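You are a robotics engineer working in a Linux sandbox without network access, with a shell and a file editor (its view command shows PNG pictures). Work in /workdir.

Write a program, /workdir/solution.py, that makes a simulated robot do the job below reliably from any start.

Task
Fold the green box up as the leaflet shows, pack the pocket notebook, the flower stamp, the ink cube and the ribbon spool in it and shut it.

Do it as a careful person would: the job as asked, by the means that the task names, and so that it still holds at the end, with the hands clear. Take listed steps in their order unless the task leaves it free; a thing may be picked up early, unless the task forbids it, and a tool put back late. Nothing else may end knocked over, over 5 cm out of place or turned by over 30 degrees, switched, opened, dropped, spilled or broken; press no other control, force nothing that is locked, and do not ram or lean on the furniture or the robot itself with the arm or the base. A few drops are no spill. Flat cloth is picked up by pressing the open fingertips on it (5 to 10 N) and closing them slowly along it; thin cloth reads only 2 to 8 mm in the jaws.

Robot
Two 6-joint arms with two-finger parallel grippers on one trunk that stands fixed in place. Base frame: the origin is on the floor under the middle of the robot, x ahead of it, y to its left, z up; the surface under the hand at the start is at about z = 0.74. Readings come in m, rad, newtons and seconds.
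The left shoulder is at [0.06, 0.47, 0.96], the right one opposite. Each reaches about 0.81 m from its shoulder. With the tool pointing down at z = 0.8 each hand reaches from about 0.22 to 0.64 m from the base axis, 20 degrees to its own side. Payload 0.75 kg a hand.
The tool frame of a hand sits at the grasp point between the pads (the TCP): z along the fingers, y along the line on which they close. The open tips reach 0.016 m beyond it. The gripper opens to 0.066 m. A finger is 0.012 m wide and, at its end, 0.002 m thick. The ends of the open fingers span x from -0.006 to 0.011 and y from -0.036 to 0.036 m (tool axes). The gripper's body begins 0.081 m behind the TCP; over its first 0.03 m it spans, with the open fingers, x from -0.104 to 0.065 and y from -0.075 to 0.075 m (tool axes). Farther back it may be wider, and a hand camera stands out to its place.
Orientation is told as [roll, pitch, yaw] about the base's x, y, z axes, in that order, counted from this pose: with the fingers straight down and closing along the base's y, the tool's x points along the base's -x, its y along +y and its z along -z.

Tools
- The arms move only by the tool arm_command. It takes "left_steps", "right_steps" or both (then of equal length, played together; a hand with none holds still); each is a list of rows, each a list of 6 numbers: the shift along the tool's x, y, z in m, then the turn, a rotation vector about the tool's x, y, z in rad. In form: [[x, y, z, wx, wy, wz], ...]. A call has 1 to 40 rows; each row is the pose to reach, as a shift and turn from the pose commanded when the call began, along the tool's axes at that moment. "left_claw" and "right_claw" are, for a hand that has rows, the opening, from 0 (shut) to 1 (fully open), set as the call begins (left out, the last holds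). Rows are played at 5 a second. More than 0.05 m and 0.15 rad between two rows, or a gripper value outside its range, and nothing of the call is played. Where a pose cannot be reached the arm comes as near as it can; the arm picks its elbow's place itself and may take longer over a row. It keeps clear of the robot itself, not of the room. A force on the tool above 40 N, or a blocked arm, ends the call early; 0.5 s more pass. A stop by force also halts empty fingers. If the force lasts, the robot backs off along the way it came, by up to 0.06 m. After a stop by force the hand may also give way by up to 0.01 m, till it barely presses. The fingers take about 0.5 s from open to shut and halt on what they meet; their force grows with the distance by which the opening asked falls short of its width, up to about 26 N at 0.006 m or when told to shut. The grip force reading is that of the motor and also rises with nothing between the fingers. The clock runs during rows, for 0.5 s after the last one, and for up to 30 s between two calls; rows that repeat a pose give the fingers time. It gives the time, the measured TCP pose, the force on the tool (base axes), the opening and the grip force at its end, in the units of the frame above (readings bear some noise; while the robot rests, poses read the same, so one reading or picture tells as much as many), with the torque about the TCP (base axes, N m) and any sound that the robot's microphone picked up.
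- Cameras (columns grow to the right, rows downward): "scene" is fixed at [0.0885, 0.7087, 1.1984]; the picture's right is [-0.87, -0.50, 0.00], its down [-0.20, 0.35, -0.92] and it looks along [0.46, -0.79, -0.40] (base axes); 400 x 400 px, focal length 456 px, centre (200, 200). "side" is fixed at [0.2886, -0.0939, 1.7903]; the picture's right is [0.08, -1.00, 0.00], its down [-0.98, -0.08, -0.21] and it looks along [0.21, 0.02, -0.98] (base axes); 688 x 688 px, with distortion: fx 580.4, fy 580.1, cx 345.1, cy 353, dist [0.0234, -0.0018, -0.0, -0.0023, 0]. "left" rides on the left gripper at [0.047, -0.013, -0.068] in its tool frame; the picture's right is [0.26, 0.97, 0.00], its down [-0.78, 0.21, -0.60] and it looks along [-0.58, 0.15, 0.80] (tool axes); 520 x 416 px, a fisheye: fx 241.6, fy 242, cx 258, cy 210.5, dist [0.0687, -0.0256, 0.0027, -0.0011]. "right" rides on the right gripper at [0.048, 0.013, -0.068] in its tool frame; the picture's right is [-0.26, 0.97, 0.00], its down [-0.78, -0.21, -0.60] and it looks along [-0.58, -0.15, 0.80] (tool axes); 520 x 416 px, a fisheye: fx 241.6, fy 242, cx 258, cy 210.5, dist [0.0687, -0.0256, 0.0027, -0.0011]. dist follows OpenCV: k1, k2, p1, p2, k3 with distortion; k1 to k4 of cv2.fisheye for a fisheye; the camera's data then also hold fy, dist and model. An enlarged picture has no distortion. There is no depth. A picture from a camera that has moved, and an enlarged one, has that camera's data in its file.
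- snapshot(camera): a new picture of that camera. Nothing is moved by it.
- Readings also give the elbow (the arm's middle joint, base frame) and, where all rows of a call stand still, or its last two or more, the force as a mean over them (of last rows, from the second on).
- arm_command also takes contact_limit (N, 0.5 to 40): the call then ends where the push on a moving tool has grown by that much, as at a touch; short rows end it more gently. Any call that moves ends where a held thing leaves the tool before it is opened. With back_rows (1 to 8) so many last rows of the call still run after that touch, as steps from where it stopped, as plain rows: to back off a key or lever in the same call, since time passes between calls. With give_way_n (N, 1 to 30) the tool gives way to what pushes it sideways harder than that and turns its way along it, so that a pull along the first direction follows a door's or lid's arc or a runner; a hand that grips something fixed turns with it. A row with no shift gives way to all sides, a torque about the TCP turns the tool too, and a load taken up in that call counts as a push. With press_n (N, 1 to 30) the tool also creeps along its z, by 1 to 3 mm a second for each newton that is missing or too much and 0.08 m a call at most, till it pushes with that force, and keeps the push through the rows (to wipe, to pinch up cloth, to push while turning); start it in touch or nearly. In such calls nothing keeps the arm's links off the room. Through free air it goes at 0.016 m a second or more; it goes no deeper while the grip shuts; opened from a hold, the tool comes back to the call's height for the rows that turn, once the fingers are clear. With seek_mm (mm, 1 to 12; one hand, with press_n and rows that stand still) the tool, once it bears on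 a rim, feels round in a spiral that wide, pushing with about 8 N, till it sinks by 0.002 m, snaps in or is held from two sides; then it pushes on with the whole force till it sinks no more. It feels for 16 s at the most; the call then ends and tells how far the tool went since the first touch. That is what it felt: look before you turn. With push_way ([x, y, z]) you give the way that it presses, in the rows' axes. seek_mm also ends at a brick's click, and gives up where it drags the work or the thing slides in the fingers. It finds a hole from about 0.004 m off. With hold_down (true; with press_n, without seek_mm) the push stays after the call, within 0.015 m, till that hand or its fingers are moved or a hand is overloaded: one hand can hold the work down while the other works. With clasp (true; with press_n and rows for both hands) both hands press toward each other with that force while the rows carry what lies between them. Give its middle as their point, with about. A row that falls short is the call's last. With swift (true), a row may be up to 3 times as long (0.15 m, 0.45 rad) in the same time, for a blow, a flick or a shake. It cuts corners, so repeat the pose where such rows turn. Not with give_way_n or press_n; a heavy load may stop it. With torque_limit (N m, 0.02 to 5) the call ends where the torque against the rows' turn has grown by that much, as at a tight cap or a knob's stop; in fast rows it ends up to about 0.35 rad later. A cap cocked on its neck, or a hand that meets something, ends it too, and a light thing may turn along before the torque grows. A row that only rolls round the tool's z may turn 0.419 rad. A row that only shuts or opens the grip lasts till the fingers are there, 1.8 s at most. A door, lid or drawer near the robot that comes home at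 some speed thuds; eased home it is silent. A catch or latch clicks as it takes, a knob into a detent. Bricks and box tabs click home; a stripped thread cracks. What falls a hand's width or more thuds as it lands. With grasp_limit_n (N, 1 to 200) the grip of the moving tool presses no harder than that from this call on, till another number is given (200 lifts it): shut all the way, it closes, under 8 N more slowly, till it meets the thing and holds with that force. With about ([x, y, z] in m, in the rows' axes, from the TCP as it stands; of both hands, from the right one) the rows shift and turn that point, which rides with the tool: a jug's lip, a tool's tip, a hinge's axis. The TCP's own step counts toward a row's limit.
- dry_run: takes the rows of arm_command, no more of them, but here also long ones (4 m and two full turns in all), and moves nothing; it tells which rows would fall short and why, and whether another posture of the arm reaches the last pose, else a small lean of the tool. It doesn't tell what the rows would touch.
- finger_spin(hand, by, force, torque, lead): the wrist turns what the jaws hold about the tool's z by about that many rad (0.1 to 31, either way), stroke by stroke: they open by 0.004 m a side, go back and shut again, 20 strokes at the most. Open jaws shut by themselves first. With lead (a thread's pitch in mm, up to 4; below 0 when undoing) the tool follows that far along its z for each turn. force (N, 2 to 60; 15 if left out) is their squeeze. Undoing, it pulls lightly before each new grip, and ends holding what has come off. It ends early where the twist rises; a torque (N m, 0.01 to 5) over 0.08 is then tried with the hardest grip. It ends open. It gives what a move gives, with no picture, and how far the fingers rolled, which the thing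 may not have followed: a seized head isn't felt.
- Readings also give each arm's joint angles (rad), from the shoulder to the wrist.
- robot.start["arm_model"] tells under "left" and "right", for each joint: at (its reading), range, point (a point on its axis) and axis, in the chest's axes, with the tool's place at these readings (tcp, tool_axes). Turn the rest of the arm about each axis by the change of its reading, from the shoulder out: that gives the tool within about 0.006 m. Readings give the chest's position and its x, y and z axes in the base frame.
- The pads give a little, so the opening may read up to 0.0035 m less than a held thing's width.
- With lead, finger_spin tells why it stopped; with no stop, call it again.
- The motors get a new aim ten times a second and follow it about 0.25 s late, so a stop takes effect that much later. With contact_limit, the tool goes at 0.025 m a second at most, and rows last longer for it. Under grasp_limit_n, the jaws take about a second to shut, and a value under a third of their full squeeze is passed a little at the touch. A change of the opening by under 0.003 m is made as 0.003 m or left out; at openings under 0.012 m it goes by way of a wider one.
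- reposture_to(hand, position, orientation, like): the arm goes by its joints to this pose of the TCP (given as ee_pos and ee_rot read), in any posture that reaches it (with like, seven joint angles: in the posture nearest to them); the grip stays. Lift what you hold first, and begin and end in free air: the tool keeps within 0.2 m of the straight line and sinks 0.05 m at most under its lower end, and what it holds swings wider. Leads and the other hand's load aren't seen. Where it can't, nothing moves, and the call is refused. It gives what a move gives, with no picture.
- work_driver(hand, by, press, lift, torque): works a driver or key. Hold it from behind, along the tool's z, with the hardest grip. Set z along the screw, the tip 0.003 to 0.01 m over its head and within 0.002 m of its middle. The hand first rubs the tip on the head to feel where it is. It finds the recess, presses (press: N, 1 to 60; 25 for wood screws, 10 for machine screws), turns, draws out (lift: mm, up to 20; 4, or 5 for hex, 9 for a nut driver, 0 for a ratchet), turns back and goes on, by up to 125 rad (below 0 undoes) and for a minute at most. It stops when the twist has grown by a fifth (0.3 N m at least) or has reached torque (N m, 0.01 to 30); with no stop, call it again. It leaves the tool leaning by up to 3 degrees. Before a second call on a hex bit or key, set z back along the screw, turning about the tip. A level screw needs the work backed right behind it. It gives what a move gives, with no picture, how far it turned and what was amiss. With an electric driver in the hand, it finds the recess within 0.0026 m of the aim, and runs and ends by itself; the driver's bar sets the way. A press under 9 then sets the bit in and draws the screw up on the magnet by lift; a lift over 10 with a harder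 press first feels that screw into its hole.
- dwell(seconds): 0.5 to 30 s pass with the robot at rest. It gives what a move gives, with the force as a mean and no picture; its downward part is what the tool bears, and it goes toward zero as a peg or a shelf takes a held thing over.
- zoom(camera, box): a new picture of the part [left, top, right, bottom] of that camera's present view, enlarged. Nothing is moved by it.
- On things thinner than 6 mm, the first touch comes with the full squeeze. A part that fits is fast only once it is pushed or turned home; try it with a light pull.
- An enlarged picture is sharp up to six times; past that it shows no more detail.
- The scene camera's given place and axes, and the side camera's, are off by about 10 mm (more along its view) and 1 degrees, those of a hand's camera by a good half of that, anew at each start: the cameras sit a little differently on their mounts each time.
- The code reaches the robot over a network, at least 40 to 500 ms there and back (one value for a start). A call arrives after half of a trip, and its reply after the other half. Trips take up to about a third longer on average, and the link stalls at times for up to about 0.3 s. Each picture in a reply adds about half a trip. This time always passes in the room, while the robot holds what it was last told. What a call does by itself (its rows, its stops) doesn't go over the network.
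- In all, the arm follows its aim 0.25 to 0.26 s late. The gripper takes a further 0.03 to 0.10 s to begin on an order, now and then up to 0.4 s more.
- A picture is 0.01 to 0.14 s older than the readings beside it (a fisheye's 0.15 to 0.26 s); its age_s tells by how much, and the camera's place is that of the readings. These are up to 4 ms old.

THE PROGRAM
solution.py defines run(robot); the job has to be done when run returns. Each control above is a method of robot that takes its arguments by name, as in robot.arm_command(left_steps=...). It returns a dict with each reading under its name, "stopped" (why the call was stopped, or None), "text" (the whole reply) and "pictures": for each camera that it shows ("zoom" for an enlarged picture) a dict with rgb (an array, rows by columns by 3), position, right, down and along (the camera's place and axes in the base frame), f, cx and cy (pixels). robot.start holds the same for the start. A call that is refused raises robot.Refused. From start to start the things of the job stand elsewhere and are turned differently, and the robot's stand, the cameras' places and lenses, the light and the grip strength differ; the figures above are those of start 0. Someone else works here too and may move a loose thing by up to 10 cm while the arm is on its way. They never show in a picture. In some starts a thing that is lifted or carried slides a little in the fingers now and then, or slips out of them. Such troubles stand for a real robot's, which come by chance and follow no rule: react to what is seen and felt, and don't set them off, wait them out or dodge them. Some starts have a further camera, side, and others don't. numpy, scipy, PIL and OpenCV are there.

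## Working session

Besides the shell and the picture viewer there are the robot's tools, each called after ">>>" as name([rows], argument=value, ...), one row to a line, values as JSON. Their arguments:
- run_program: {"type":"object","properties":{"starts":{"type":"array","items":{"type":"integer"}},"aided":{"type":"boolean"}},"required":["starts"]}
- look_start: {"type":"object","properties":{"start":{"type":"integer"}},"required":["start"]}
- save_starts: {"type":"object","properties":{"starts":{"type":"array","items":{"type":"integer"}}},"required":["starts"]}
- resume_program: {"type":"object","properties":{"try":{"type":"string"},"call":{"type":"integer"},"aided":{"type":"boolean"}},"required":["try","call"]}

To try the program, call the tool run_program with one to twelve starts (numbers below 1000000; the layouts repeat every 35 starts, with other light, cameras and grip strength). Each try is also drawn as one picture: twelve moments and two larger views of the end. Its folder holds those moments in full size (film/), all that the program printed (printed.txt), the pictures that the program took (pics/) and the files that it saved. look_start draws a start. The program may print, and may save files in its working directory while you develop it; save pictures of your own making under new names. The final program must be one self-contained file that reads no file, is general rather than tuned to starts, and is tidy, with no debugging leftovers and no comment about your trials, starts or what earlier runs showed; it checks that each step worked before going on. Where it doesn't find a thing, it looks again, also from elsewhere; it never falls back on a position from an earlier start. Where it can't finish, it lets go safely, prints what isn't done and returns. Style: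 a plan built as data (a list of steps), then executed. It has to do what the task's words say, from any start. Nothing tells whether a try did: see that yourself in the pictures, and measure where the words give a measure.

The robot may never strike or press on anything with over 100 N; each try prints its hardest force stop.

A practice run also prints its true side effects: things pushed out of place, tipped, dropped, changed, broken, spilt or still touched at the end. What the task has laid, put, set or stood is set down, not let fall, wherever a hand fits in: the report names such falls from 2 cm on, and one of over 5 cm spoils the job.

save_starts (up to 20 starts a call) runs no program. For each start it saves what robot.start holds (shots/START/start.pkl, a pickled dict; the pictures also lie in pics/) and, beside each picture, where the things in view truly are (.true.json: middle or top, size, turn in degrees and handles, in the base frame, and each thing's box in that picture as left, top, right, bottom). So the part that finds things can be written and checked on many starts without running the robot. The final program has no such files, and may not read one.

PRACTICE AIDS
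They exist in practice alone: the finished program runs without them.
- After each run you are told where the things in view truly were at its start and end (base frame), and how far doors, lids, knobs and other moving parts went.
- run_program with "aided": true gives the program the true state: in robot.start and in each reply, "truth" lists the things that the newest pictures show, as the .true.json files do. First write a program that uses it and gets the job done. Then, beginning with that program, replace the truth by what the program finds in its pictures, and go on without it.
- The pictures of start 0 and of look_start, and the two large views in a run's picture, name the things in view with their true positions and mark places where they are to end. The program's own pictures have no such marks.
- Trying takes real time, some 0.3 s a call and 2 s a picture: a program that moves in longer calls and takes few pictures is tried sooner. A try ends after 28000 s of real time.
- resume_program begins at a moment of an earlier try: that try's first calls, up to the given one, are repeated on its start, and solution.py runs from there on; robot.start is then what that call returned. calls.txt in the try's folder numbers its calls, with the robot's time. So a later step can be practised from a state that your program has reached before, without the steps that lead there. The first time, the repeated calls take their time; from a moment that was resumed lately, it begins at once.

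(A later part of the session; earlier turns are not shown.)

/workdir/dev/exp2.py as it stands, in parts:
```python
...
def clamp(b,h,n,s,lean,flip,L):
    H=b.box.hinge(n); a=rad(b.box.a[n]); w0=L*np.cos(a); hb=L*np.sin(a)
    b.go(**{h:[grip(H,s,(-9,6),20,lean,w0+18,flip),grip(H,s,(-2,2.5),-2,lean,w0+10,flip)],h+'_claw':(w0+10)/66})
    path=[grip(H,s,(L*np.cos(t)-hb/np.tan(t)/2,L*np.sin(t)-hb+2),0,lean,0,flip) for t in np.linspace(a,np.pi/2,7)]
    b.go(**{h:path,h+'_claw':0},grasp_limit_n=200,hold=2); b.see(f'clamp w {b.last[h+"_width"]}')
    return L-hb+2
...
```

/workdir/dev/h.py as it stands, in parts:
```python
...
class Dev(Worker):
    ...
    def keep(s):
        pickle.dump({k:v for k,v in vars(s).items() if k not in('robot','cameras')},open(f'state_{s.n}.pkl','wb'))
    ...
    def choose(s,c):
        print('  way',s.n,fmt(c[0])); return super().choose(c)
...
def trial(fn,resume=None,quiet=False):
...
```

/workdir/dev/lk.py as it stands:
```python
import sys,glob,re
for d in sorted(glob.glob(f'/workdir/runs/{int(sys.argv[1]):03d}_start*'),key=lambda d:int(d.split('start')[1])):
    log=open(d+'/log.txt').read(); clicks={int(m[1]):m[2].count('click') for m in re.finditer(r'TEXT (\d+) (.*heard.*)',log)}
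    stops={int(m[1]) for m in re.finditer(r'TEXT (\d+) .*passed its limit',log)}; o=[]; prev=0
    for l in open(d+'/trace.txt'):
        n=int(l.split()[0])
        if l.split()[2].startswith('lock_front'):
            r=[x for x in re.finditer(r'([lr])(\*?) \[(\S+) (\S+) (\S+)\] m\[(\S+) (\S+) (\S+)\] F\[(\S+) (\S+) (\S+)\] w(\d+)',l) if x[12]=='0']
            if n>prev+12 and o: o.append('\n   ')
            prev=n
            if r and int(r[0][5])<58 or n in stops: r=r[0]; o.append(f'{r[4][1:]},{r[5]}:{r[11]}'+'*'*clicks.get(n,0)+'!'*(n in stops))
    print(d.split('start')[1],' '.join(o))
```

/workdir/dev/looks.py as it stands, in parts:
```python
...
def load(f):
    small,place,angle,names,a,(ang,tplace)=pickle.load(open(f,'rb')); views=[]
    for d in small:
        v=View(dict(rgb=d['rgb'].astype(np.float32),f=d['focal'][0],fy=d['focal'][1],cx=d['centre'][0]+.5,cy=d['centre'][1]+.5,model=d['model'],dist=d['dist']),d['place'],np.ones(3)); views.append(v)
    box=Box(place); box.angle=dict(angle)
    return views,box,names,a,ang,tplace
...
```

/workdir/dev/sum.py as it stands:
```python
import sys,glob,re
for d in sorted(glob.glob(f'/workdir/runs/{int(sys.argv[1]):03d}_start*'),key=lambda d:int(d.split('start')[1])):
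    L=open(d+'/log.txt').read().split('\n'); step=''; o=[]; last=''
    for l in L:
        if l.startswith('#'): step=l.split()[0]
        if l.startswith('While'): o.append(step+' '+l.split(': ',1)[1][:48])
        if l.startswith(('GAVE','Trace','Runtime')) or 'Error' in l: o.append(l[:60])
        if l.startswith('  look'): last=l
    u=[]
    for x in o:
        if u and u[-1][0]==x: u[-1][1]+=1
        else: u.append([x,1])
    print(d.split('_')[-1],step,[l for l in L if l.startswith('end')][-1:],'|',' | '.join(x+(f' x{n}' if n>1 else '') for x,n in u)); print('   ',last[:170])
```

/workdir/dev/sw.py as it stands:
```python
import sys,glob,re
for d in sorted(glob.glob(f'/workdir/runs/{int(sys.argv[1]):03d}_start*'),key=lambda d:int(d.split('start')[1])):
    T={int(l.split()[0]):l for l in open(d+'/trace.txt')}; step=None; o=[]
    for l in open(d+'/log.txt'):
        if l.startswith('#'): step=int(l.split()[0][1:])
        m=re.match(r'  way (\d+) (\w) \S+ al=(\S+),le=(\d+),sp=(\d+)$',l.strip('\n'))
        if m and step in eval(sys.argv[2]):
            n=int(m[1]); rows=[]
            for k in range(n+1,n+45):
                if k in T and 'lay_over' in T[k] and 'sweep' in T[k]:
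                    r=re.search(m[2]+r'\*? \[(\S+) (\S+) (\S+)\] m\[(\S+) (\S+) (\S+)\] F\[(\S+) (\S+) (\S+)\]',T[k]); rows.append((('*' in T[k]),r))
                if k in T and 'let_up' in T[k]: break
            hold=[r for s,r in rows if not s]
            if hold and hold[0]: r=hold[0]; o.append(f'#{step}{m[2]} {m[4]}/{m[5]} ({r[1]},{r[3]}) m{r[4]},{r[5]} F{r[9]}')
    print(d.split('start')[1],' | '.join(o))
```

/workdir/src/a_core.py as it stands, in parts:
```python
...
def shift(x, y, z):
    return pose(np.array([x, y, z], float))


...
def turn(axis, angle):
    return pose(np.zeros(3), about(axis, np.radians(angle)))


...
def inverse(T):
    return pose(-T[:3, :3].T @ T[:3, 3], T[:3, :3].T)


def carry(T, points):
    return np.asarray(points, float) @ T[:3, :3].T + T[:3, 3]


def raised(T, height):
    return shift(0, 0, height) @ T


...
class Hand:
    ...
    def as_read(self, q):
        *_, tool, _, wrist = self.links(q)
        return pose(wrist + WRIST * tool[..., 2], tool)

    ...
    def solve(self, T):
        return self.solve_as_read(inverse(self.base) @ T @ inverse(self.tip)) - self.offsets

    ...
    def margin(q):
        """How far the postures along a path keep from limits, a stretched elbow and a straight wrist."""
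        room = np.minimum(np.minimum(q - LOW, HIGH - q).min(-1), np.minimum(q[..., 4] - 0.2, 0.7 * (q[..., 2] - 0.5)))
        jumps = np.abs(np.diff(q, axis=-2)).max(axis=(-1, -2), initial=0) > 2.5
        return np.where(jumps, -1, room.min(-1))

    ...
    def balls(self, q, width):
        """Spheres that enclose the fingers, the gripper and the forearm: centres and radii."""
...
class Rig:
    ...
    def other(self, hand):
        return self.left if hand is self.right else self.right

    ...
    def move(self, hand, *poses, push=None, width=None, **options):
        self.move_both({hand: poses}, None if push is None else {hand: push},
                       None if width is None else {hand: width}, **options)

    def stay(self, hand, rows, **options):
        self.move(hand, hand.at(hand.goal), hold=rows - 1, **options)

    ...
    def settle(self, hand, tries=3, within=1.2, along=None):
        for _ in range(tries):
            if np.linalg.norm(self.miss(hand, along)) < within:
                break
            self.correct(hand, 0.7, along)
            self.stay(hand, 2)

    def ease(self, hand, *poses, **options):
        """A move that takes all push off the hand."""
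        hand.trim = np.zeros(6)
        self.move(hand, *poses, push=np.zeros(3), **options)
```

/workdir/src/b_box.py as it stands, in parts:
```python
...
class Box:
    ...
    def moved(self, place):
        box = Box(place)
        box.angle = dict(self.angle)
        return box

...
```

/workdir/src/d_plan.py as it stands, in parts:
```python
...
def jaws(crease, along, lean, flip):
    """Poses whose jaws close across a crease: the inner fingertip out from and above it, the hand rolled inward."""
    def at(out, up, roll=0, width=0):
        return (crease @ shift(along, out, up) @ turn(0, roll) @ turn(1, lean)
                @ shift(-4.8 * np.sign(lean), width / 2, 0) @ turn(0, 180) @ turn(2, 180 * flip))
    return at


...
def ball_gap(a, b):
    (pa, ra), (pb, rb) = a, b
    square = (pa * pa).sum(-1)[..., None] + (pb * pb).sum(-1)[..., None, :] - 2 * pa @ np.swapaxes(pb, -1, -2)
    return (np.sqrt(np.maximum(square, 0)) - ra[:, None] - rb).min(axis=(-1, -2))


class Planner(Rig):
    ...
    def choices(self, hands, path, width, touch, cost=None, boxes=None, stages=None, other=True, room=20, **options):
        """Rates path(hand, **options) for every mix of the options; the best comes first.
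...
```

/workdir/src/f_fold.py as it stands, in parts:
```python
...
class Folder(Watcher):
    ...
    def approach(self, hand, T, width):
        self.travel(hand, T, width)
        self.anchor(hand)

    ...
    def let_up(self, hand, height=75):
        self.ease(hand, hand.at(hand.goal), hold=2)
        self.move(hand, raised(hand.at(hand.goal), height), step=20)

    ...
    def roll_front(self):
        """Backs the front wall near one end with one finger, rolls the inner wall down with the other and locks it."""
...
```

```bash
cd /workdir; python dev/sum.py 106; python dev/lk.py 106; python dev/sw.py 106 "(3,5)"; grep -n "^#12" runs/106_*/log.txt | cut -c1-120
```

```text
start1 #5 ['end [377 p98 862s real 1415 cpu 290]'] | #5 the box does not look as it should. x6 | GAVE UP fold the right side
      look 371 (405,-88,3.3) err(135.0,-95.4,-132.2) rs=94/78 rfe=-42/-1 lfe=-38/-34 rbe=-42/-1
start2 #26 ['end [1230 p276 2858s real 2875 cpu 440]'] | #12 the arm stopped in row 8 (right hand): the force
      look 1224 (410,-36,-178.9) err(0.7,-0.7,-0.1) lbe=85/89 wt=80/77 bw=88/87 lid=93/93 lf=90/87
start3 #26 ['end [1185 p261 2655s real 2634 cpu 357]'] | #12 the arm stopped in row 8 (left hand): the force  | #12 the arm stopped in row 5 (left hand): the force 
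      look 1179 (411,-21,-0.8) err(-0.6,-0.2,-0.2) rbe=87/89 wt=73/78 iw=98/100 bw=89/88 lid=98/95 rlw=97/94 lf=90/85
start5 #26 ['end [1227 p271 2701s real 2464 cpu 306]'] | #12 the arm stopped in row 8 (left hand): the force 
      look 1221 (408,-25,-1.2) err(0.0,-0.3,-0.4) wt=109/74 iw=66/105 bw=88/88 lid=93/95 lf=90/85
start8 #26 ['end [1329 p298 3020s real 2717 cpu 333]'] | #3 the arm stopped in row 2 (right hand): the force | #12 the arm stopped in row 9 (left hand): the force  | #12 the arm stopped in row 5 (left hand): the force  x2 | #25 the ink cube's place in the box is taken. x2
      look 1321 (413,-22,-1.1) err(0.5,-1.6,-0.1) wt=84/74 iw=93/105 bw=87/88 lid=104/95 lf=90/85
start10 #24 ['end [1210 p281 2663s real 3212 cpu 914]'] | #21 the arm stopped in row 2 (left hand): the force  | #24 no grip takes the flower stamp where it belongs. x5 | GAVE UP pack the flower stamp
      look 1200 (413,21,-179.5) err(-0.1,-0.5,-0.1) lfe=52/86 wt=56/41 iw=58/73
start14 #12 ['end [630 p139 1486s real 2075 cpu 428]'] | #12 the arm stopped in row 8 (right hand): the force | #12 the box does not look as it should. x5 | GAVE UP lock the inner wall
      look 624 (402,71,-179.1) err(-113.6,404.5,-158.7) rs=87/89 fw=90 wt=76 iw=104
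start17 #26 ['end [1189 p262 2354s real 2399 cpu 319]'] | #12 the arm stopped in row 8 (right hand): the force
      look 1183 (411,-42,-179.4) err(0.7,-0.5,0.2) lbe=86/89 wt=81/86 iw=102/93 bw=88/88 lid=91/95 lf=90/85
start23 #12 ['end [678 p148 1536s real 2058 cpu 368]'] | #5 the arm stopped in row 2 (left hand): the force  | #12 the arm stopped in row 8 (right hand): the force | #12 the box does not look as it should. x5 | GAVE UP lock the inner wall
      look 670 (428,71,-178.7) err(105.3,481.3,174.8) fw=90 wt=76 iw=104
start28 #26 ['end [1231 p282 2544s real 2578 cpu 368]'] | #10 the arm stopped in row 4 (right hand): the force | #12 the arm stopped in row 4 (left hand): the force  x2
      look 1225 (411,-75,-0.6) err(0.1,-0.2,-0.0) wt=111/76 iw=72/103 bw=88/87 lid=104/93 lf=90/86
start32 #26 ['end [1657 p369 3242s real 3199 cpu 557]'] | #12 the arm stopped in row 8 (left hand): the force  | #12 the arm stopped in row 4 (left hand): the force  | #26 the lid catches on a wall. | #26 the arm stopped in row 13 (left hand): the force x3 | GAVE UP shut the lid
      look 1649 (410,3,-0.7) err(0.6,-0.5,0.3) wt=87/80 iw=86/99 bw=52/52 lid=57/57
start34 #3 ['end [319 p79 705s real 1174 cpu 251]'] | #3 the arm stopped in row 4 (left hand): the force  | #3 the box does not look as it should. x5 | GAVE UP fold the left side
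      look 311 (371,51,-178.6) err(-274.1,-182.9,153.9) rs=-0/3 ls=94/74 rfe=0/-6 lfe=-1/-7 lbe=-0/-7 bw=0/3
1 
2 81,52:9 81,52:12 81,52:20 81,51:30 80,49:37** 80,49:37 80,49:37 80,49:2 59,51:3!
3 81,51:10 82,51:11 81,51:22 81,50:29 81,49:36 81,48:37** 81,48:38 81,48:1 59,51:0!
5 80,51:10 80,51:12 80,51:21 80,51:32 79,49:36** 79,48:37 79,48:37 79,48:1 59,50:2! 
    81,49:8 82,49:10 81,49:18 81,49:24 81,49:24 82,49:24 81,49:28 82,49:28 82,49:28
8 80,51:8 80,51:11 80,51:18 79,49:28** 79,48:32 79,48:34 79,48:34 79,48:2 60,52:-1!
10 80,52:9 79,51:10 79,51:22 79,50:31 79,49:38** 79,49:39 79,49:38 78,50:0
14 81,52:10 81,51:12 81,51:21 81,50:31 79,48:38** 79,48:37 80,48:37 81,49:4 59,51:0!
17 80,51:8 80,51:12 80,51:20 80,50:30 80,49:35 80,49:36 80,49:36 80,50:2 58,52:-1!
23 80,52:8 80,52:10 81,52:22 80,51:31 80,50:36 80,48:37** 80,48:36 81,49:4 60,50:0!
28 80,51:9 81,51:12 81,51:19 80,50:30 80,49:1**!
32 79,54:4 80,54:5 80,54:4 80,53:4 80,53:4 80,53:4 80,53:3 80,53:3 80,53:3 
    81,52:9 81,52:12 81,52:20 81,51:27 81,51:26 81,51:28 81,50:28 81,50:28 81,50:27 
    80,52:9 81,52:12 81,51:18 80,50:27 80,49:37** 80,49:36 80,49:37 80,49:3 58,54:1!
34 
1 #3l 10/270 (-57,15) m-3,-7 F4 | #5r 10/135 (66,16) m12,-3 F16
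2 #3l 10/225 (-65,15) m-11,-3 F14 | #3l 0/225 (-60,11) m-9,1 F19 | #5r 10/90 (57,13) m3,-9 F13
3 #3l 10/270 (-59,12) m-6,-8 F13 | #5r 10/45 (66,13) m12,-7 F10
5 #3l 20/270 (-55,14) m-2,-5 F10 | #5r 10/45 (66,12) m13,-9 F11
8 #3l 20/90 (-57,16) m-3,-3 F3 | #5r 10/45 (72,15) m18,-8 F11 | #5r 0/90 (64,11) m13,-1 F18
10 #3l 0/225 (-63,15) m-10,-2 F20 | #5r 10/90 (55,15) m2,-5 F7
14 #3l 10/315 (-63,11) m-9,-5 F14 | #5l 0/270 (57,16) m4,1 F3
17 #3l 10/225 (-67,16) m-13,-1 F15 | #3l 0/225 (-62,10) m-11,1 F16 | #5l 0/270 (55,16) m2,2 F4
23 #3l 10/225 (-65,15) m-11,-3 F19 | #5r 10/90 (55,16) m2,-2 F4
28 #3l 10/270 (-58,13) m-4,-7 F11 | #5r 10/135 (65,16) m11,-4 F18
32 #3l 0/225 (-53,16) m0,0 F3 | #5r 0/0 (62,11) m9,-3 F13
34 #3l 10/225 (-67,16) m-14,-1 F14
runs/106_start10/log.txt:55:#12 lock the inner wall [505 p116 971s real 1282 cpu 181]
runs/106_start14/log.txt:56:#12 lock the inner wall [503 p116 1074s real 1195 cpu 147]
runs/106_start17/log.txt:58:#12 lock the inner wall [532 p123 1029s real 1229 cpu 154]
runs/106_start2/log.txt:61:#12 lock the inner wall [561 p130 1260s real 1548 cpu 220]
runs/106_start23/log.txt:61:#12 lock the inner wall [534 p125 1107s real 1297 cpu 151]
runs/106_start28/log.txt:56:#12 lock the inner wall [512 p123 1039s real 1296 cpu 182]
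runs/106_start3/log.txt:55:#12 lock the inner wall [503 p116 1106s real 1346 cpu 176]
runs/106_start32/log.txt:66:#12 lock the inner wall [592 p142 1130s real 1332 cpu 178]
runs/106_start5/log.txt:53:#12 lock the inner wall [504 p121 1094s real 1191 cpu 153]
runs/106_start8/log.txt:75:#12 lock the inner wall [653 p150 1450s real 1562 cpu 180]
```

```bash
cd /workdir; mkdir -p old/src6 && cp src/*.py old/src6/; cat > dev/lock.py <<'EOF'
from h import *
def variant_a(s,clamp,end,b=28,leans=(60,65),forces=(10,16,21,25,29,33)):
    s.stay(clamp, 6, width=0, grasp_limit_n=7, push=-4 * Z)
    hand, crease = s.other(clamp), s.box.crease("front wall")
    crease = crease @ shift(0, (inverse(crease) @ clamp.at())[1, 3], 0)
    def path(hand, along, lean, swing, flip):
        T = crease @ shift(along, -7.5, 49) @ turn(2, swing) @ turn(0, lean) @ shift(0,2.7+0.398*b,-b) @ turn(0, 180) @ turn(2, 180 * flip)
        return [raised(T, 60), T]
    way = s.choose(s.choices([hand], path, 0, FRONT, lambda along, lean, swing, flip: 0.02 * (65 - lean), room=12,
                                   along=-end * np.array([25, 35, 45]), lean=leans, swing=(-10, 0, 10), flip=(0, 1)))
    above, down = path(hand, **way.options)
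    s.approach(hand, above, 0)
    s.move(hand, raised(down, 12)); s.settle(hand)
    s.probe=FRONT_WALLS
    s.move(hand, down, step=2, push=-3 * Z)
    for force in forces:
        s.stay(hand, 4, push=-force * Z)
        if s.clicks >= 2 or np.linalg.norm(hand.force) > 33: break
    s.ease(hand, down, hold=2)
    for up in (4,8,14,40): s.move(hand, raised(down,up), step=8)
    s.ease(clamp, clamp.at(clamp.goal), width=24, hold=3)
    s.let_up(clamp)
    s.probe=None
EOF
cat > solution.py <<'EOF'
import sys; sys.path.insert(0,'/workdir/dev'); from lock import *
def lock(s,clamp,end):
    s.keep(); print('KEPT',s.n,clamp.name,end); variant_a(s,clamp,end)
Dev.lock_front=lock
run=trial(lambda b:b.roll_front(),(106,503))
EOF
```

```text
(no output)
```

>>> resume_program(try="106_start14", call=503, aided=true)

```text
start 14: the program ran to its end; ended at 1188 s after 69 calls; force stops 0; side effects: none; picture: runs/107_start14/film.png
truly, at the start (base frame, m): green box middle [0.312, -0.069, 0.741], turned -174.0 degrees; pocket notebook middle [0.444, 0.236, 0.748], turned -159.0 degrees; green box inside top [0.312, -0.071, 0.743], turned -174.0 degrees; flower stamp middle [0.572, 0.359, 0.75], turned 143.0 degrees; ink cube middle [0.454, -0.394, 0.75], turned 53.0 degrees; ribbon spool middle [0.358, -0.458, 0.749], turned 135.0 degrees; green box left lid wing middle [0.433, -0.266, 0.741], turned to 0.0 degrees (shut 90.0, open 0.0); green box wall top middle [0.298, 0.062, 0.741], turned to -0.0 degrees (shut 90.0, open 0.0); green box inner wall middle [0.295, 0.089, 0.741], turned to 0.0 degrees (shut 90.0, open 0.0); green box front wall middle [0.301, 0.036, 0.741], turned to -0.0 degrees (shut 90.0, open 0.0); green box left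 front ear middle [0.41, 0.049, 0.741], turned to -0.0 degrees (shut 90.0, open 0.0); green box lid flap middle [0.343, -0.368, 0.741], turned to 0.0 degrees (shut 90.0, open 0.0); green box lid middle [0.333, -0.273, 0.741], turned to 0.0 degrees (shut 90.0, open 0.0); green box left side middle [0.421, -0.058, 0.741], turned to 0.0 degrees (shut 90.0, open 0.0); green box right front ear middle [0.191, 0.026, 0.741], turned to -0.0 degrees (shut 90.0, open 0.0); green box left back ear middle [0.432, -0.162, 0.741], turned to 0.0 degrees (shut 90.0, open 0.0)
truly, at the end (base frame, m): green box middle [0.409, 0.072, 0.742], turned 178.0 degrees; pocket notebook middle [0.39, 0.499, 0.748], turned -91.0 degrees; green box inside top [0.409, 0.07, 0.743], turned 178.0 degrees; flower stamp middle [0.572, 0.359, 0.75], turned 143.0 degrees; ink cube middle [0.454, -0.394, 0.75], turned 53.0 degrees; ribbon spool middle [0.358, -0.458, 0.749], turned 135.0 degrees; green box wall top middle [0.411, 0.15, 0.789], turned to 79.5 degrees (shut 90.0, open 0.0); green box right front ear middle [0.353, 0.152, 0.766], turned to 89.6 degrees (shut 90.0, open 0.0); green box inner wall middle [0.411, 0.147, 0.767], turned to 99.5 degrees (shut 90.0, open 0.0); green box front wall middle [0.411, 0.154, 0.765], turned to 89.5 degrees (shut 90.0, open 0.0); green box left front ear middle [0.469, 0.149, 0.766], turned to 89.6 degrees (shut 90.0, open 0.0); green box right side middle [0.322, 0.074, 0.765], turned to 88.8 degrees (shut 90.0, open 0.0); green box left side middle [0.496, 0.07, 0.765], turned to 88.9 degrees (shut 90.0, open 0.0); green box right back ear middle [0.346, -0.007, 0.766], turned to 84.8 degrees (shut 90.0, open 0.0); green box left back ear middle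 [0.468, -0.011, 0.765], turned to 84.1 degrees (shut 90.0, open 0.0); green box back wall middle [0.406, -0.033, 0.742], turned to -0.0 degrees (shut 90.0, open 0.0)
truly, parts that move: green box left lid wing turns from 90 (shut) to 0 (open) degrees: 0 at the start, 0 to 0.7 on the way, 0.6 at the end; green box wall top turns from 90 (shut) to 0 (open) degrees: -0 at the start, -0.1 to 81.4 on the way, 79.5 at the end; green box inner wall turns from 90 (shut) to 0 (open) degrees: 0 at the start, 0 to 131.8 on the way, 99.5 at the end; green box front wall turns from 90 (shut) to 0 (open) degrees: -0 at the start, -0.2 to 90.6 on the way, 89.5 at the end; green box left front ear turns from 90 (shut) to 0 (open) degrees: -0 at the start, -73 to 144.7 on the way, 89.6 at the end; green box lid flap turns from 90 (shut) to 0 (open) degrees: 0 at the start, 0 to 0 on the way, 0 at the end; green box lid turns from 90 (shut) to 0 (open) degrees: 0 at the start, -0.2 to 0.1 on the way, -0.1 at the end; green box left side turns from 90 (shut) to 0 (open) degrees: 0 at the start, 0 to 159.1 on the way, 88.9 at the end
resumed /workdir/runs/106_start14/state_503.pkl
  way 503 l 0.88 le=15,fl=1
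  way 505 r 0.88 sp=(-36, 45),le=30,sp=270,be=0
KEPT 538 left 1
  way 539 r 0.67 al=-45,le=65,sw=-10,fl=0
  548 (401,71,179.3) fw=90 wt=60 iw=119 r [-35 17 51] miss[ 5 -2 2] F[ -3 -10 10] w0 g25
  550 (401,71,179.3) fw=90 wt=60 iw=119 r [-35 17 51] miss[ 5 -2 2] F[ 2 -0 9] w0 g26
  552 (401,71,179.3) fw=90 wt=61 iw=119 r [-35 17 51] miss[ 5 -2 1] F[ 0 -3 17] w0 g26
  554 (401,71,179.3) fw=90 wt=68 iw=112 r [-35 17 50] miss[ 5 -2 0] F[-0 -4 25] w0 g25
  TEXT 555 heard: click, click
  556 (401,71,179.3) fw=90 wt=80 iw=100 r [-34 16 49] miss[ 5 -3 -1] F[-2 -5 32] w0 g25
  558 (401,72,179.0) fw=90 wt=81 iw=99 r [-35 17 50] miss[ 4 -2 0] F[-1 -3 3] w0 g26
  560 (401,72,179.0) fw=90 wt=81 iw=99 r [-36 17 52] miss[ 4 -2 -2] F[ 7 9 -9] w0 g25
  562 (401,72,179.0) fw=90 wt=81 iw=99 r [-36 16 54] miss[ 4 -3 -3] F[ 9 11 -10] w0 g26
  564 (401,72,179.0) fw=90 wt=81 iw=99 r [-37 17 60] miss[ 2 -2 -4] F[ 7 11 -10] w0 g26
  566 (401,72,179.0) fw=90 wt=81 iw=99 r [-40 17 86] miss[-1 -1 -4] F[ 6 10 -9] w0 g26
  568 (401,72,179.0) fw=90 wt=80 iw=100 l [40 -3 18] miss[-0 0 -2] F[ 2 -2 1] w24 g0
  570 (401,72,179.0) fw=90 wt=80 iw=100 l [40 -2 18] miss[-0 1 -2] F[ 3 -2 2] w24 g0
  572 (401,72,179.0) fw=90 wt=80 iw=100 l [40 -3 95] miss[-1 0 -0] F[ 1 -1 -4] w24 g0
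end [572 p119 1188s real 82 cpu 3]
```

```bash
cd /workdir; sed -n '/^#12/,/^#13/p' runs/106_start32/log.txt | cut -c1-200; awk '$1>=600 && $1<=650' runs/106_start32/trace.txt | cut -c1-190
```

```text
#12 lock the inner wall [592 p142 1130s real 1332 cpu 178]
  way 592 r 0.88 le=-15,fl=0
  way 594 l 0.87 sp=(36, 62),le=20,sp=90,be=30
  TEXT 617 stopped in row 3 (right hand): the held thing left the tool
  TEXT 619 stopped in row 2 (right hand): the held thing left the tool
  way 626 l 0.60 al=25,le=65,sw=10,fl=1
  TEXT 634 left hand out of reach, approached as far as the arm can: row 5 (row 5: the arm would meet the robot's body; short by 0.004 m and 0.0 rad)
  TEXT 635 left hand out of reach, approached as far as the arm can: row 1 (row 1: the arm would meet the robot's body; short by 0.005 m and 0.017 rad)
  TEXT 636 left hand out of reach, approached as far as the arm can: row 1 (row 1: the arm would meet the robot's body; short by 0.006 m and 0.017 rad)
  TEXT 637 left hand out of reach, approached as far as the arm can: row 1 (row 1: the arm would meet the robot's body; short by 0.008 m and 0.017 rad)
  TEXT 638 left hand out of reach, approached as far as the arm can: row 1 (row 1: the arm would meet the robot's body; short by 0.005 m and 0.0 rad)
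  TEXT 639 left hand out of reach, approached as far as the arm can: row 1 (row 1: the arm would meet the robot's body; short by 0.003 m and 0.0 rad)
  TEXT 640 left hand out of reach, approached as far as the arm can: row 2 (row 2: the arm would meet the robot's body; short by 0.005 m and 0.0 rad)
  look 656 (356,-90,-2.2) err(0.2,-0.5,0.1) rfe=67/86 lfe=90/86 fw=58/52 wt=4/33 iw=99/73
  way 656 r 0.88 le=-15,fl=0
  way 658 l 0.92 sp=(36, 62),le=20,sp=90,be=30
  way 689 l 0.87 al=45,le=65,sw=0,fl=1
  TEXT 698 left hand out of reach, approached as far as the arm can: row 2 (row 2: the arm would meet the robot's body; short by 0.006 m and 0.017 rad)
  TEXT 699 left hand out of reach, approached as far as the arm can: row 1 (row 1: the arm would meet the robot's body; short by 0.005 m and 0.0 rad)
  TEXT 700 left hand out of reach, approached as far as the arm can: row 3 (row 3: the arm would meet the robot's body; short by 0.005 m and 0.0 rad)
  TEXT 701 left hand out of reach, approached as far as the arm can: row 2 (row 2: the arm would meet the robot's body; short by 0.005 m and 0.0 rad)
  look 717 (360,-105,-2.4) err(0.2,-0.4,0.1) rfe=89/86 lfe=90/86 fw=57/52 wt=13/40 iw=97/73
  way 717 r 0.82 le=-15,fl=0
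  way 719 l 0.92 sp=(36, 62),le=20,sp=90,be=30
  way 748 l 0.99 al=45,le=65,sw=0,fl=1
  TEXT 759 heard: click, click
  TEXT 763 stopped in row 8 (left hand): the force on the tool passed its limit at 40 N (the readings are from after the stop)
While trying to lock the inner wall: the arm stopped in row 8 (left hand): the force on the tool passed its limit at 40 N.
  TEXT 770 stopped in row 4 (left hand): the force on the tool passed its limit at 40 N (the readings are from after the stop)
While trying to lock the inner wall: the arm stopped in row 4 (left hand): the force on the tool passed its limit at 40 N.
  look 788 (411,1,-20.2) err(0.1,0.6,-0.0) fw=90/89 wt=89/86 iw=86/93
#13 fold the back wall up [790 p165 1498s real 1716 cpu 208]
600 1149s hold_down:53<with_holder:78 | l* [36 64 8] m[0 2 1] F[2 -3 2] w0 g24
601 1150s settle:359<hold_down:54 | l* [35 62 7] m[-1 0 -1] F[-6 12 3] w0 g24
602 1151s press:30<hold_down:55 | l* [35 62 2] m[-1 0 -1] F[-4 8 7] w0 g24
603 1152s press:31<hold_down:55 | l* [35 61 2] m[-1 -1 -1] F[-4 10 12] w0 g24
604 1154s press:32<hold_down:55 | l* [35 61 2] m[-1 -1 -1] F[2 -2 16] w0 g24
605 1157s travel:144<approach:26 | l [35 61 1] m[-1 -1 -1] F[1 -3 17] w0 g24 | r* [41 -137 91] m[0 -2 -1] F[1 1 3] w66 g0
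606 1158s anchor:262<approach:27 | l [35 61 1] m[-1 -1 -1] F[1 -2 17] w0 g24 | r [40 -136 90] m[-1 -1 -1] F[-2 -1 -2] w66 g0
607 1160s roll_front:312<perform:183 | l [35 61 1] m[-1 -1 -1] F[2 -2 16] w0 g24 | r* [40 -91 46] m[-1 -1 0] F[-5 -3 4] w66 g0
608 1162s roll_front:314<perform:183 | l [35 61 1] m[-1 -1 -1] F[0 0 17] w0 g24 | r* [41 -68 66] m[1 1 2] F[1 -4 3] w66 g0
609 1163s roll_front:317<perform:183 | l [35 61 1] m[-1 -1 -1] F[0 0 16] w0 g24 | r* [43 -66 58] m[3 2 3] F[-1 -4 -6] w66 g0
610 1164s roll_front:317<perform:183 | l [35 62 1] m[-1 0 -1] F[1 0 17] w0 g24 | r* [45 -67 57] m[5 2 4] F[3 -4 5] w60 g1
611 1166s roll_front:317<perform:183 | l [35 62 1] m[-1 0 -1] F[0 0 16] w0 g24 | r* [43 -65 51] m[2 2 2] F[0 -3 -6] w54 g1
612 1167s roll_front:317<perform:183 | l [35 62 1] m[-1 0 -1] F[-1 0 16] w0 g24 | r* [43 -63 47] m[2 3 3] F[3 -2 -6] w49 g1
613 1169s roll_front:317<perform:183 | l [36 62 1] m[0 0 -1] F[2 -1 16] w0 g24 | r* [40 -63 38] m[0 3 0] F[-5 -6 4] w44 g1
614 1170s roll_front:317<perform:183 | l [36 62 1] m[0 0 -1] F[1 -1 16] w0 g24 | r* [40 -65 33] m[0 3 0] F[-7 -7 7] w36 g1
615 1172s roll_front:317<perform:183 | l [36 62 1] m[0 0 -1] F[1 0 17] w0 g25 | r* [40 -67 27] m[0 3 0] F[-5 -6 6] w31 g1
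616 1173s roll_front:317<perform:183 | l [36 62 1] m[0 0 -1] F[1 0 16] w0 g24 | r* [39 -69 23] m[-1 4 0] F[-4 -4 5] w26 g2
617 1175s roll_front:317<perform:183 | l [36 62 2] m[0 0 -1] F[0 0 4] w0 g24 | r* [38 -71 20] m[-2 4 0] F[-2 -1 0] w21 g2
618 1176s roll_front:317<perform:183 | l* [36 62 1] m[0 0 -1] F[-5 10 20] w0 g25 | r* [38 -72 20] m[-3 3 -1] F[-5 -3 6] w20 g1
619 1178s roll_front:317<perform:183 | l [36 62 2] m[0 0 -1] F[0 -1 4] w0 g24 | r* [37 -73 19] m[-4 5 -1] F[-2 -2 1] w18 g2
620 1179s roll_front:317<perform:183 | l* [36 62 1] m[0 0 -1] F[2 -2 20] w0 g24 | r* [37 -74 18] m[-3 4 -2] F[3 2 6] w16 g6
621 1181s roll_front:319<perform:183 | l [36 62 1] m[0 0 -1] F[0 0 20] w0 g24 | r* [37 -78 17] m[-4 1 -3] F[-2 0 10] w8 g31
622 1183s seat_inner_wall:332<roll_front:320 | l [36 62 1] m[0 0 -1] F[1 0 20] w0 g24 | r* [37 -78 17] m[-4 1 -3] F[-2 0 10] w8 g31
623 1187s seat_inner_wall:333<roll_front:320 | l [36 62 1] m[0 0 -1] F[0 1 20] w0 g24 | r [37 -78 17] m[-3 1 -3] F[-2 -1 10] w8 g31
624 1188s let_up:35<roll_front:322 | l* [37 62 2] m[1 0 -1] F[-6 13 7] w0 g24 | r [37 -78 17] m[-4 1 -3] F[-1 0 12] w8 g31
625 1190s let_up:36<roll_front:322 | l* [34 62 72] m[-2 0 -5] F[0 0 -6] w0 g24 | r [37 -78 17] m[-4 1 -3] F[-2 -1 11] w8 g31
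626 1192s lock_front:339<roll_front:323 | l [34 62 74] m[-2 0 -4] F[2 -2 -5] w0 g24 | r* [37 -78 17] m[-4 1 -3] F[-8 -6 5] w9 g8
627 1200s travel:144<approach:26 | l* [-85 -74 132] m[-60 6 22] F[0 0 4] w0 g24 | r [37 -78 17] m[-3 1 -3] F[-5 -3 4] w9 g8
628 1206s travel:144<approach:26 | l* [-24 -80 105] m[1 1 -4] F[-1 1 2] w0 g24 | r [37 -78 17] m[-3 1 -3] F[-5 -3 5] w9 g8
629 1206s anchor:262<approach:27 | l [-26 -79 104] m[-1 1 -6] F[-1 -1 -2] w0 g24 | r [37 -78 17] m[-3 1 -3] F[-3 -3 5] w9 g8
630 1208s lock_front:351<roll_front:323 | l* [-25 -79 60] m[0 2 -1] F[-4 9 6] w0 g24 | r [37 -78 17] m[-3 1 -3] F[-3 -3 4] w9 g8
631 1209s settle:359<lock_front:352 | l* [-25 -80 60] m[0 1 -2] F[-5 9 4] w0 g24 | r [37 -78 17] m[-3 1 -3] F[-3 -3 4] w9 g8
632 1210s settle:359<lock_front:352 | l* [-25 -81 60] m[0 0 -1] F[1 0 -7] w0 g24 | r [37 -78 17] m[-3 1 -3] F[-4 -3 6] w9 g9
633 1211s settle:359<lock_front:352 | l* [-24 -81 62] m[1 0 0] F[6 -12 -8] w0 g24 | r [37 -78 17] m[-3 1 -3] F[-2 -2 5] w9 g9
634 1212s lock_front:353<roll_front:323 | l* [-25 -79 54] m[0 1 4] F[-3 8 4] w0 g24 | r [37 -78 17] m[-3 1 -3] F[-3 -2 5] w9 g8
635 1213s lock_front:355<roll_front:323 | l* [-25 -80 54] m[0 1 4] F[-3 7 5] w0 g24 | r [37 -78 17] m[-3 1 -3] F[-3 -2 5] w9 g9
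636 1214s lock_front:355<roll_front:323 | l* [-25 -80 54] m[0 1 4] F[-3 7 4] w0 g25 | r [37 -78 17] m[-3 1 -3] F[-3 -1 5] w9 g8
637 1215s lock_front:355<roll_front:323 | l* [-25 -80 53] m[0 1 4] F[-3 6 4] w0 g24 | r [37 -78 17] m[-3 1 -3] F[-4 -2 5] w9 g8
638 1216s lock_front:355<roll_front:323 | l* [-25 -80 53] m[0 1 4] F[-2 7 4] w0 g24 | r [38 -78 17] m[-3 1 -4] F[-3 -1 6] w9 g8
639 1216s lock_front:355<roll_front:323 | l* [-25 -80 53] m[0 1 4] F[-2 6 4] w0 g24 | r [38 -78 17] m[-3 1 -4] F[-3 -2 5] w9 g9
640 1217s lock_front:355<roll_front:323 | l* [-25 -80 53] m[0 1 4] F[-2 5 3] w0 g24 | r [38 -78 17] m[-3 1 -4] F[-3 0 5] w9 g8
641 1221s lock_front:358<roll_front:323 | l [-25 -80 53] m[0 1 3] F[-1 4 3] w0 g24 | r [38 -78 17] m[-3 1 -4] F[-3 -1 6] w9 g8
642 1222s lock_front:359<roll_front:323 | l [-25 -80 53] m[0 1 3] F[-2 5 3] w0 g24 | r* [38 -78 17] m[-3 1 -4] F[5 5 9] w8 g31
643 1223s lock_front:360<roll_front:323 | l* [-17 -97 124] m[8 -16 75] F[1 -1 -5] w0 g24 | r [38 -78 17] m[-3 1 -4] F[5 4 8] w8 g31
644 1226s lock_front:361<roll_front:323 | r [38 -78 17] m[-3 1 -4] F[4 4 10] w8 g31
645 1227s lock_front:362<roll_front:323 | r* [37 -79 16] m[-3 0 -4] F[-2 -1 2] w24 g1
646 1228s let_up:35<lock_front:363 | r* [37 -79 16] m[-3 0 -4] F[-2 -1 2] w24 g1
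647 1230s let_up:36<lock_front:363 | r* [41 -80 92] m[1 -1 -3] F[1 3 -6] w24 g0
648 1234s travel:144<visit:71 | r* [-48 -126 199] m[0 -2 -4] F[6 6 0] w66 g0
649 1235s visit:72<lookout:84 | r [-48 -126 199] m[-1 -2 -4] F[5 6 0] w66 g0
650 1244s travel:144<visit:71 | r [-49 -127 199] m[-1 -2 -4] F[3 5 -2] w66 g0
```

```bash
cd /workdir; grep -h "TEXT" runs/106_*/log.txt | sed 's/TEXT [0-9]* //; s/row [0-9]*/row N/g; s/short by.*//' | cut -c1-110 | sort | uniq -c | sort -rn | head -20; grep -c "out of reach" runs/106_*/log.txt; grep -n "out of reach" runs/106_*/log.txt | grep -v start32 | cut -c1-220 | head; grep -n "slide\|aside\|^#" runs/106_start32/log.txt | head -30 | cut -c1-100
```

```text
     36   stopped in row N (left hand): the held thing left the tool
     29   stopped in row N (right hand): the held thing left the tool
     15   left hand out of reach, approached as far as the arm can: row N (row N: the arm would meet the robot's body;
     14   stopped in row N (left hand): the force on the tool passed its limit at 40 N (the readings are from after th
      9   heard: click, click
      5   stopped in row N (right hand): the force on the tool passed its limit at 40 N (the readings are from after t
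      3   heard: thud
      1   stopped in row N (right hand): the force on the tool passed its limit at 43 N (the readings are from after t
      1   stopped in row N (left hand): the force on the tool passed its limit at 43 N (the readings are from after th
      1   heard: click, click stopped in row N (left hand): the force on the tool passed its limit at 40 N (the readin
runs/106_start1/log.txt:0
runs/106_start10/log.txt:0
runs/106_start14/log.txt:0
runs/106_start17/log.txt:0
runs/106_start2/log.txt:0
runs/106_start23/log.txt:0
runs/106_start28/log.txt:0
runs/106_start3/log.txt:0
runs/106_start32/log.txt:11
runs/106_start34/log.txt:0
runs/106_start5/log.txt:4
runs/106_start8/log.txt:0
runs/106_start5/log.txt:66:  TEXT 613 left hand out of reach, approached as far as the arm can: row 2 (row 2: the arm would meet the robot's body; short by 0.008 m and 0.017 rad)
runs/106_start5/log.txt:67:  TEXT 614 left hand out of reach, approached as far as the arm can: row 1 (row 1: the arm would meet the robot's body; short by 0.005 m and 0.0 rad)
runs/106_start5/log.txt:68:  TEXT 615 left hand out of reach, approached as far as the arm can: row 3 (row 3: the arm would meet the robot's body; short by 0.004 m and 0.0 rad)
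runs/106_start5/log.txt:69:  TEXT 616 left hand out of reach, approached as far as the arm can: row 3 (row 3: the arm would meet the robot's body; short by 0.003 m and 0.0 rad)
1:#0 find the box and the things [0 p0 0s real 0 cpu 2]
4:#1 slide the blank to the middle [80 p26 152s real 340 cpu 46]
5:  aside ribbon spool
9:  slide (360,-80,0.0)
13:  slide (360,-80,0.0)
17:#2 lift the left side [163 p46 305s real 463 cpu 60]
18:  slide (410,10,-12.0)
26:#3 fold the left side [239 p63 444s real 592 cpu 78]
30:#4 lift the right side [276 p70 522s real 669 cpu 93]
31:  slide (360,-80,0.0)
37:#5 fold the right side [337 p87 639s real 796 cpu 108]
41:#6 turn in the left front ear [374 p94 708s real 882 cpu 121]
45:#7 turn in the right front ear [408 p101 778s real 959 cpu 129]
49:#8 turn in the left back ear [443 p108 842s real 1023 cpu 137]
53:#9 turn in the right back ear [477 p115 922s real 1103 cpu 146]
57:#10 lift the front wall [510 p122 992s real 1181 cpu 155]
62:#11 raise the front wall [556 p135 1064s real 1254 cpu 167]
66:#12 lock the inner wall [592 p142 1130s real 1332 cpu 178]
97:#13 fold the back wall up [790 p165 1498s real 1716 cpu 208]
101:#14 lay the lid back on the table [818 p172 1571s real 1780 cpu 218]
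105:#15 lift the left lid wing [847 p179 1631s real 1839 cpu 226]
111:#16 fold the left lid wing [904 p192 1731s real 1921 cpu 235]
112:  slide (410,-80,0.0)
118:#17 lift the right lid wing [957 p206 1840s real 2036 cpu 253]
123:#18 fold the right lid wing [997 p216 1909s real 2083 cpu 257]
133:#19 lift the lid flap [1094 p237 2099s real 2240 cpu 277]
138:#20 fold the lid flap [1138 p247 2183s real 2311 cpu 286]
142:#21 raise the lid again [1176 p254 2250s real 2365 cpu 294]
146:#22 pack the pocket notebook [1206 p261 2324s real 2425 cpu 306]
147:  slide (410,-50,0.0)
```

```bash
cd /workdir; cat > dev/t7.py <<'EOF'
import sys; sys.path.insert(0,'/workdir/dev'); from h import *
S=pickle.load(open('runs/106_start32/state_592.pkl','rb'))
hand=S['hands'][0]; box=S['box']
for place,al,sw in((shift(356,-92,741.5)@turn(2,-2),25,10),(shift(356,-90,741.5)@turn(2,-2.2),45,0),(shift(360,-105,741.5)@turn(2,-2.4),45,0),(shift(411,-80,741.5),45,0)):
    crease=box.moved(place).crease('front wall')@shift(0,-3,0)
    for z in(60,52):
        T=crease @ shift(al, 2.8, z) @ turn(2, sw) @ turn(0, 65) @ turn(0, 180) @ turn(2, 180)
        q=hand.solve(T); c,r=hand.balls(q,0); loc=np.linalg.norm(c-np.clip(c,PLATFORM.low,PLATFORM.high),axis=1)-r
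        i=loc.argmin(); print(al,z,T[:3,3],loc.min().round(1),c[i],r[i],'tcp read',hand.as_read(q)[:3,3])
EOF
python dev/t7.py; sed -n '/^#12/,/^#13/p' runs/106_start32/log.txt | grep -n slide;  awk '$1>=695 && $1<=704 || $1>=752 && $1<=760' runs/106_start32/trace.txt | cut -c1-190
```

```text
25 60 [ 328.2 -172.5  801.5] 15.9 [227.4 -87.8 847.1] 33.0 tcp read [ 306.7 -163.4  801.1]
25 52 [ 328.2 -172.5  793.5] 14.6 [227.4 -87.8 839.1] 33.0 tcp read [ 306.5 -163.3  793. ]
45 60 [ 307.9 -169.6  801.5] 12.4 [223.7 -68.4 847.1] 33.0 tcp read [ 290.  -158.8  800.1]
45 52 [ 307.9 -169.6  793.5] 10.9 [223.7 -68.4 839.1] 33.0 tcp read [ 289.8 -158.8  792. ]
45 60 [ 311.6 -184.4  801.5] 16.3 [227.8 -83.  847.1] 33.0 tcp read [ 294.3 -173.9  800.3]
45 52 [ 311.6 -184.4  793.5] 15.0 [227.8 -83.  839.1] 33.0 tcp read [ 294.1 -173.8  792.2]
45 60 [ 366.  -161.4  801.5] 65.7 [278.  -63.5 847.1] 33.0 tcp read [ 348.7 -151.9  799.8]
45 52 [ 366.  -161.4  793.5] 65.1 [278.  -63.5 839.1] 33.0 tcp read [ 348.5 -151.9  791.7]
695 1330s lock_front:353<roll_front:323 | l* [-46 -81 52] m[-1 0 2] F[-6 11 9] w0 g24 | r [38 -78 18] m[-2 0 -2] F[-3 -1 4] w9 g8
696 1331s lock_front:355<roll_front:323 | l* [-46 -81 52] m[-1 -1 2] F[-4 9 12] w0 g24 | r [39 -78 18] m[-2 0 -2] F[-3 -2 4] w9 g8
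697 1332s lock_front:355<roll_front:323 | l* [-46 -81 52] m[-1 -1 2] F[-2 3 20] w0 g24 | r [39 -78 18] m[-2 0 -2] F[-4 -2 3] w9 g8
698 1334s lock_front:355<roll_front:323 | l* [-46 -81 51] m[-1 -1 1] F[-5 11 27] w0 g24 | r [39 -78 18] m[-2 0 -2] F[-2 -2 2] w9 g9
699 1334s lock_front:355<roll_front:323 | l* [-46 -81 51] m[-1 -1 1] F[-6 11 26] w0 g24 | r [39 -79 18] m[-2 0 -2] F[-2 -2 1] w9 g9
700 1335s lock_front:355<roll_front:323 | l* [-46 -81 51] m[-1 -1 1] F[-4 8 28] w0 g24 | r [39 -79 18] m[-2 0 -3] F[-3 -1 2] w9 g9
701 1336s lock_front:355<roll_front:323 | l* [-46 -81 50] m[-1 -1 1] F[-4 6 28] w0 g24 | r [39 -79 18] m[-2 0 -3] F[-2 -1 2] w9 g9
702 1340s lock_front:358<roll_front:323 | l [-46 -81 50] m[-1 -1 1] F[-4 6 28] w0 g24 | r [39 -79 17] m[-2 0 -3] F[-2 -1 1] w9 g9
703 1341s lock_front:359<roll_front:323 | l [-46 -81 50] m[-1 -1 1] F[-3 6 27] w0 g24 | r* [39 -79 17] m[-1 0 -3] F[6 5 8] w8 g31
704 1342s lock_front:360<roll_front:323 | l* [-40 -84 66] m[5 -4 17] F[1 -1 -6] w0 g24 | r [39 -78 17] m[-2 0 -3] F[6 5 7] w8 g31
752 1439s lock_front:351<roll_front:323 | l* [-45 -77 61] m[0 2 -1] F[-6 9 5] w0 g21 | r [38 -77 19] m[-3 2 -1] F[0 2 6] w9 g8
753 1440s settle:359<lock_front:352 | l* [-45 -79 61] m[0 1 -1] F[-7 11 5] w0 g21 | r [38 -77 19] m[-3 2 -1] F[1 1 5] w9 g8
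754 1441s settle:359<lock_front:352 | l* [-46 -80 62] m[-1 -1 0] F[-4 8 5] w0 g21 | r [38 -77 19] m[-3 2 -1] F[0 2 4] w9 g8
755 1443s lock_front:353<roll_front:323 | l* [-46 -80 52] m[-1 -1 2] F[-6 11 9] w0 g21 | r [38 -77 19] m[-2 1 -1] F[0 0 5] w9 g8
756 1444s lock_front:355<roll_front:323 | l* [-46 -81 52] m[-1 -1 2] F[-5 8 12] w0 g21 | r [38 -77 19] m[-2 1 -1] F[1 1 4] w9 g8
757 1446s lock_front:355<roll_front:323 | l* [-46 -81 51] m[-1 -2 2] F[2 -4 18] w0 g21 | r [38 -78 19] m[-2 1 -2] F[-1 0 3] w9 g8
758 1447s lock_front:355<roll_front:323 | l* [-46 -80 50] m[-1 -1 0] F[3 -4 27] w0 g21 | r [38 -78 18] m[-2 1 -2] F[-1 0 2] w9 g9
759 1449s lock_front:355<roll_front:323 | l* [-46 -80 49] m[-1 0 -1] F[-6 9 37] w0 g22 | r [38 -78 18] m[-2 1 -2] F[-2 -1 2] w9 g6
760 1452s lock_front:358<roll_front:323 | l [-46 -80 49] m[-1 0 -1] F[-6 8 36] w0 g22 | r [39 -78 18] m[-2 1 -2] F[-5 -3 2] w9 g6
```

```bash
cd /workdir; sed -n '/^#12/,/^#13/p' runs/106_start5/log.txt | cut -c1-160; cat >> dev/t7.py <<'EOF'
print()
r=S['hands'][1]
for place,al,sw,cl in((shift(356,-92,741.5)@turn(2,-2),25,10,0),(shift(356,-90,741.5)@turn(2,-2.2),45,0,0)):
    b=box.moved(place); crease=b.crease('front wall')@shift(0,-3,0)
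    C=jaws(b.crease('front wall'),-45,-15,0)(-3-4.5,18,0,9); qc=r.solve(C); print(carry(inverse(place),C[:3,3]))
    for z in(60,52,20):
        T=crease @ shift(al, 2.8, z) @ turn(2, sw) @ turn(0, 65) @ turn(0, 180) @ turn(2, 180)
        q=hand.solve(T); print(al,z,ball_gap(hand.balls(q,0),r.balls(qc,9)).round(1), hand.margin(q[None]))
EOF
python dev/t7.py | tail -8
```

```text
#12 lock the inner wall [504 p121 1094s real 1191 cpu 153]
  way 504 r 0.88 le=-15,fl=0
  way 506 l 0.92 sp=(36, 62),le=20,sp=90,be=30
  TEXT 526 stopped in row 3 (right hand): the held thing left the tool
  TEXT 529 stopped in row 3 (right hand): the held thing left the tool
  way 537 l 0.99 al=45,le=65,sw=0,fl=1
  TEXT 549 heard: click, click
  TEXT 553 stopped in row 8 (left hand): the force on the tool passed its limit at 40 N (the readings are from after the stop)
While trying to lock the inner wall: the arm stopped in row 8 (left hand): the force on the tool passed its limit at 40 N.
  look 572 (355,-29,1.3) err(-0.1,0.6,-0.2) fw=90/89 wt=80/85 iw=40/94
  way 574 r 0.88 le=-15,fl=0
  way 576 l 0.92 sp=(36, 62),le=20,sp=90,be=30
  way 605 l 0.83 al=25,le=65,sw=10,fl=1
  TEXT 613 left hand out of reach, approached as far as the arm can: row 2 (row 2: the arm would meet the robot's body; short by 0.008 m and 0.017 rad)
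  TEXT 614 left hand out of reach, approached as far as the arm can: row 1 (row 1: the arm would meet the robot's body; short by 0.005 m and 0.0 rad)
  TEXT 615 left hand out of reach, approached as far as the arm can: row 3 (row 3: the arm would meet the robot's body; short by 0.004 m and 0.0 rad)
  TEXT 616 left hand out of reach, approached as far as the arm can: row 3 (row 3: the arm would meet the robot's body; short by 0.003 m and 0.0 rad)
  look 632 (358,-30,2.2) err(0.0,0.4,-0.1) fw=90/90 wt=110/80 iw=66/98
#13 fold the back wall up [632 p137 1368s real 1450 cpu 171]
[ 40.4 -78.6  19.2]
25 60 19.8 0.16429365103463084
25 52 23.6 0.17136854312063637
25 20 26.1 0.16945841767320724
[ 40.4 -78.6  19.2]
45 60 24.0 0.26018615472399986
45 52 29.0 0.24142911600433825
45 20 29.7 0.1630875475352005
```

```bash
cd /workdir; cat > solution.py <<'EOF'
import sys; sys.path.insert(0,'/workdir/dev'); from lock import *
k=int(open('/workdir/dev/ctr').read()); open('/workdir/dev/ctr','w').write(str(k+1))
run=trial(lambda b:variant_a(b,b.left,1,b=(15,21,36)[k]),(107,538))
EOF
echo 0 > dev/ctr
```

```text
(no output)
```

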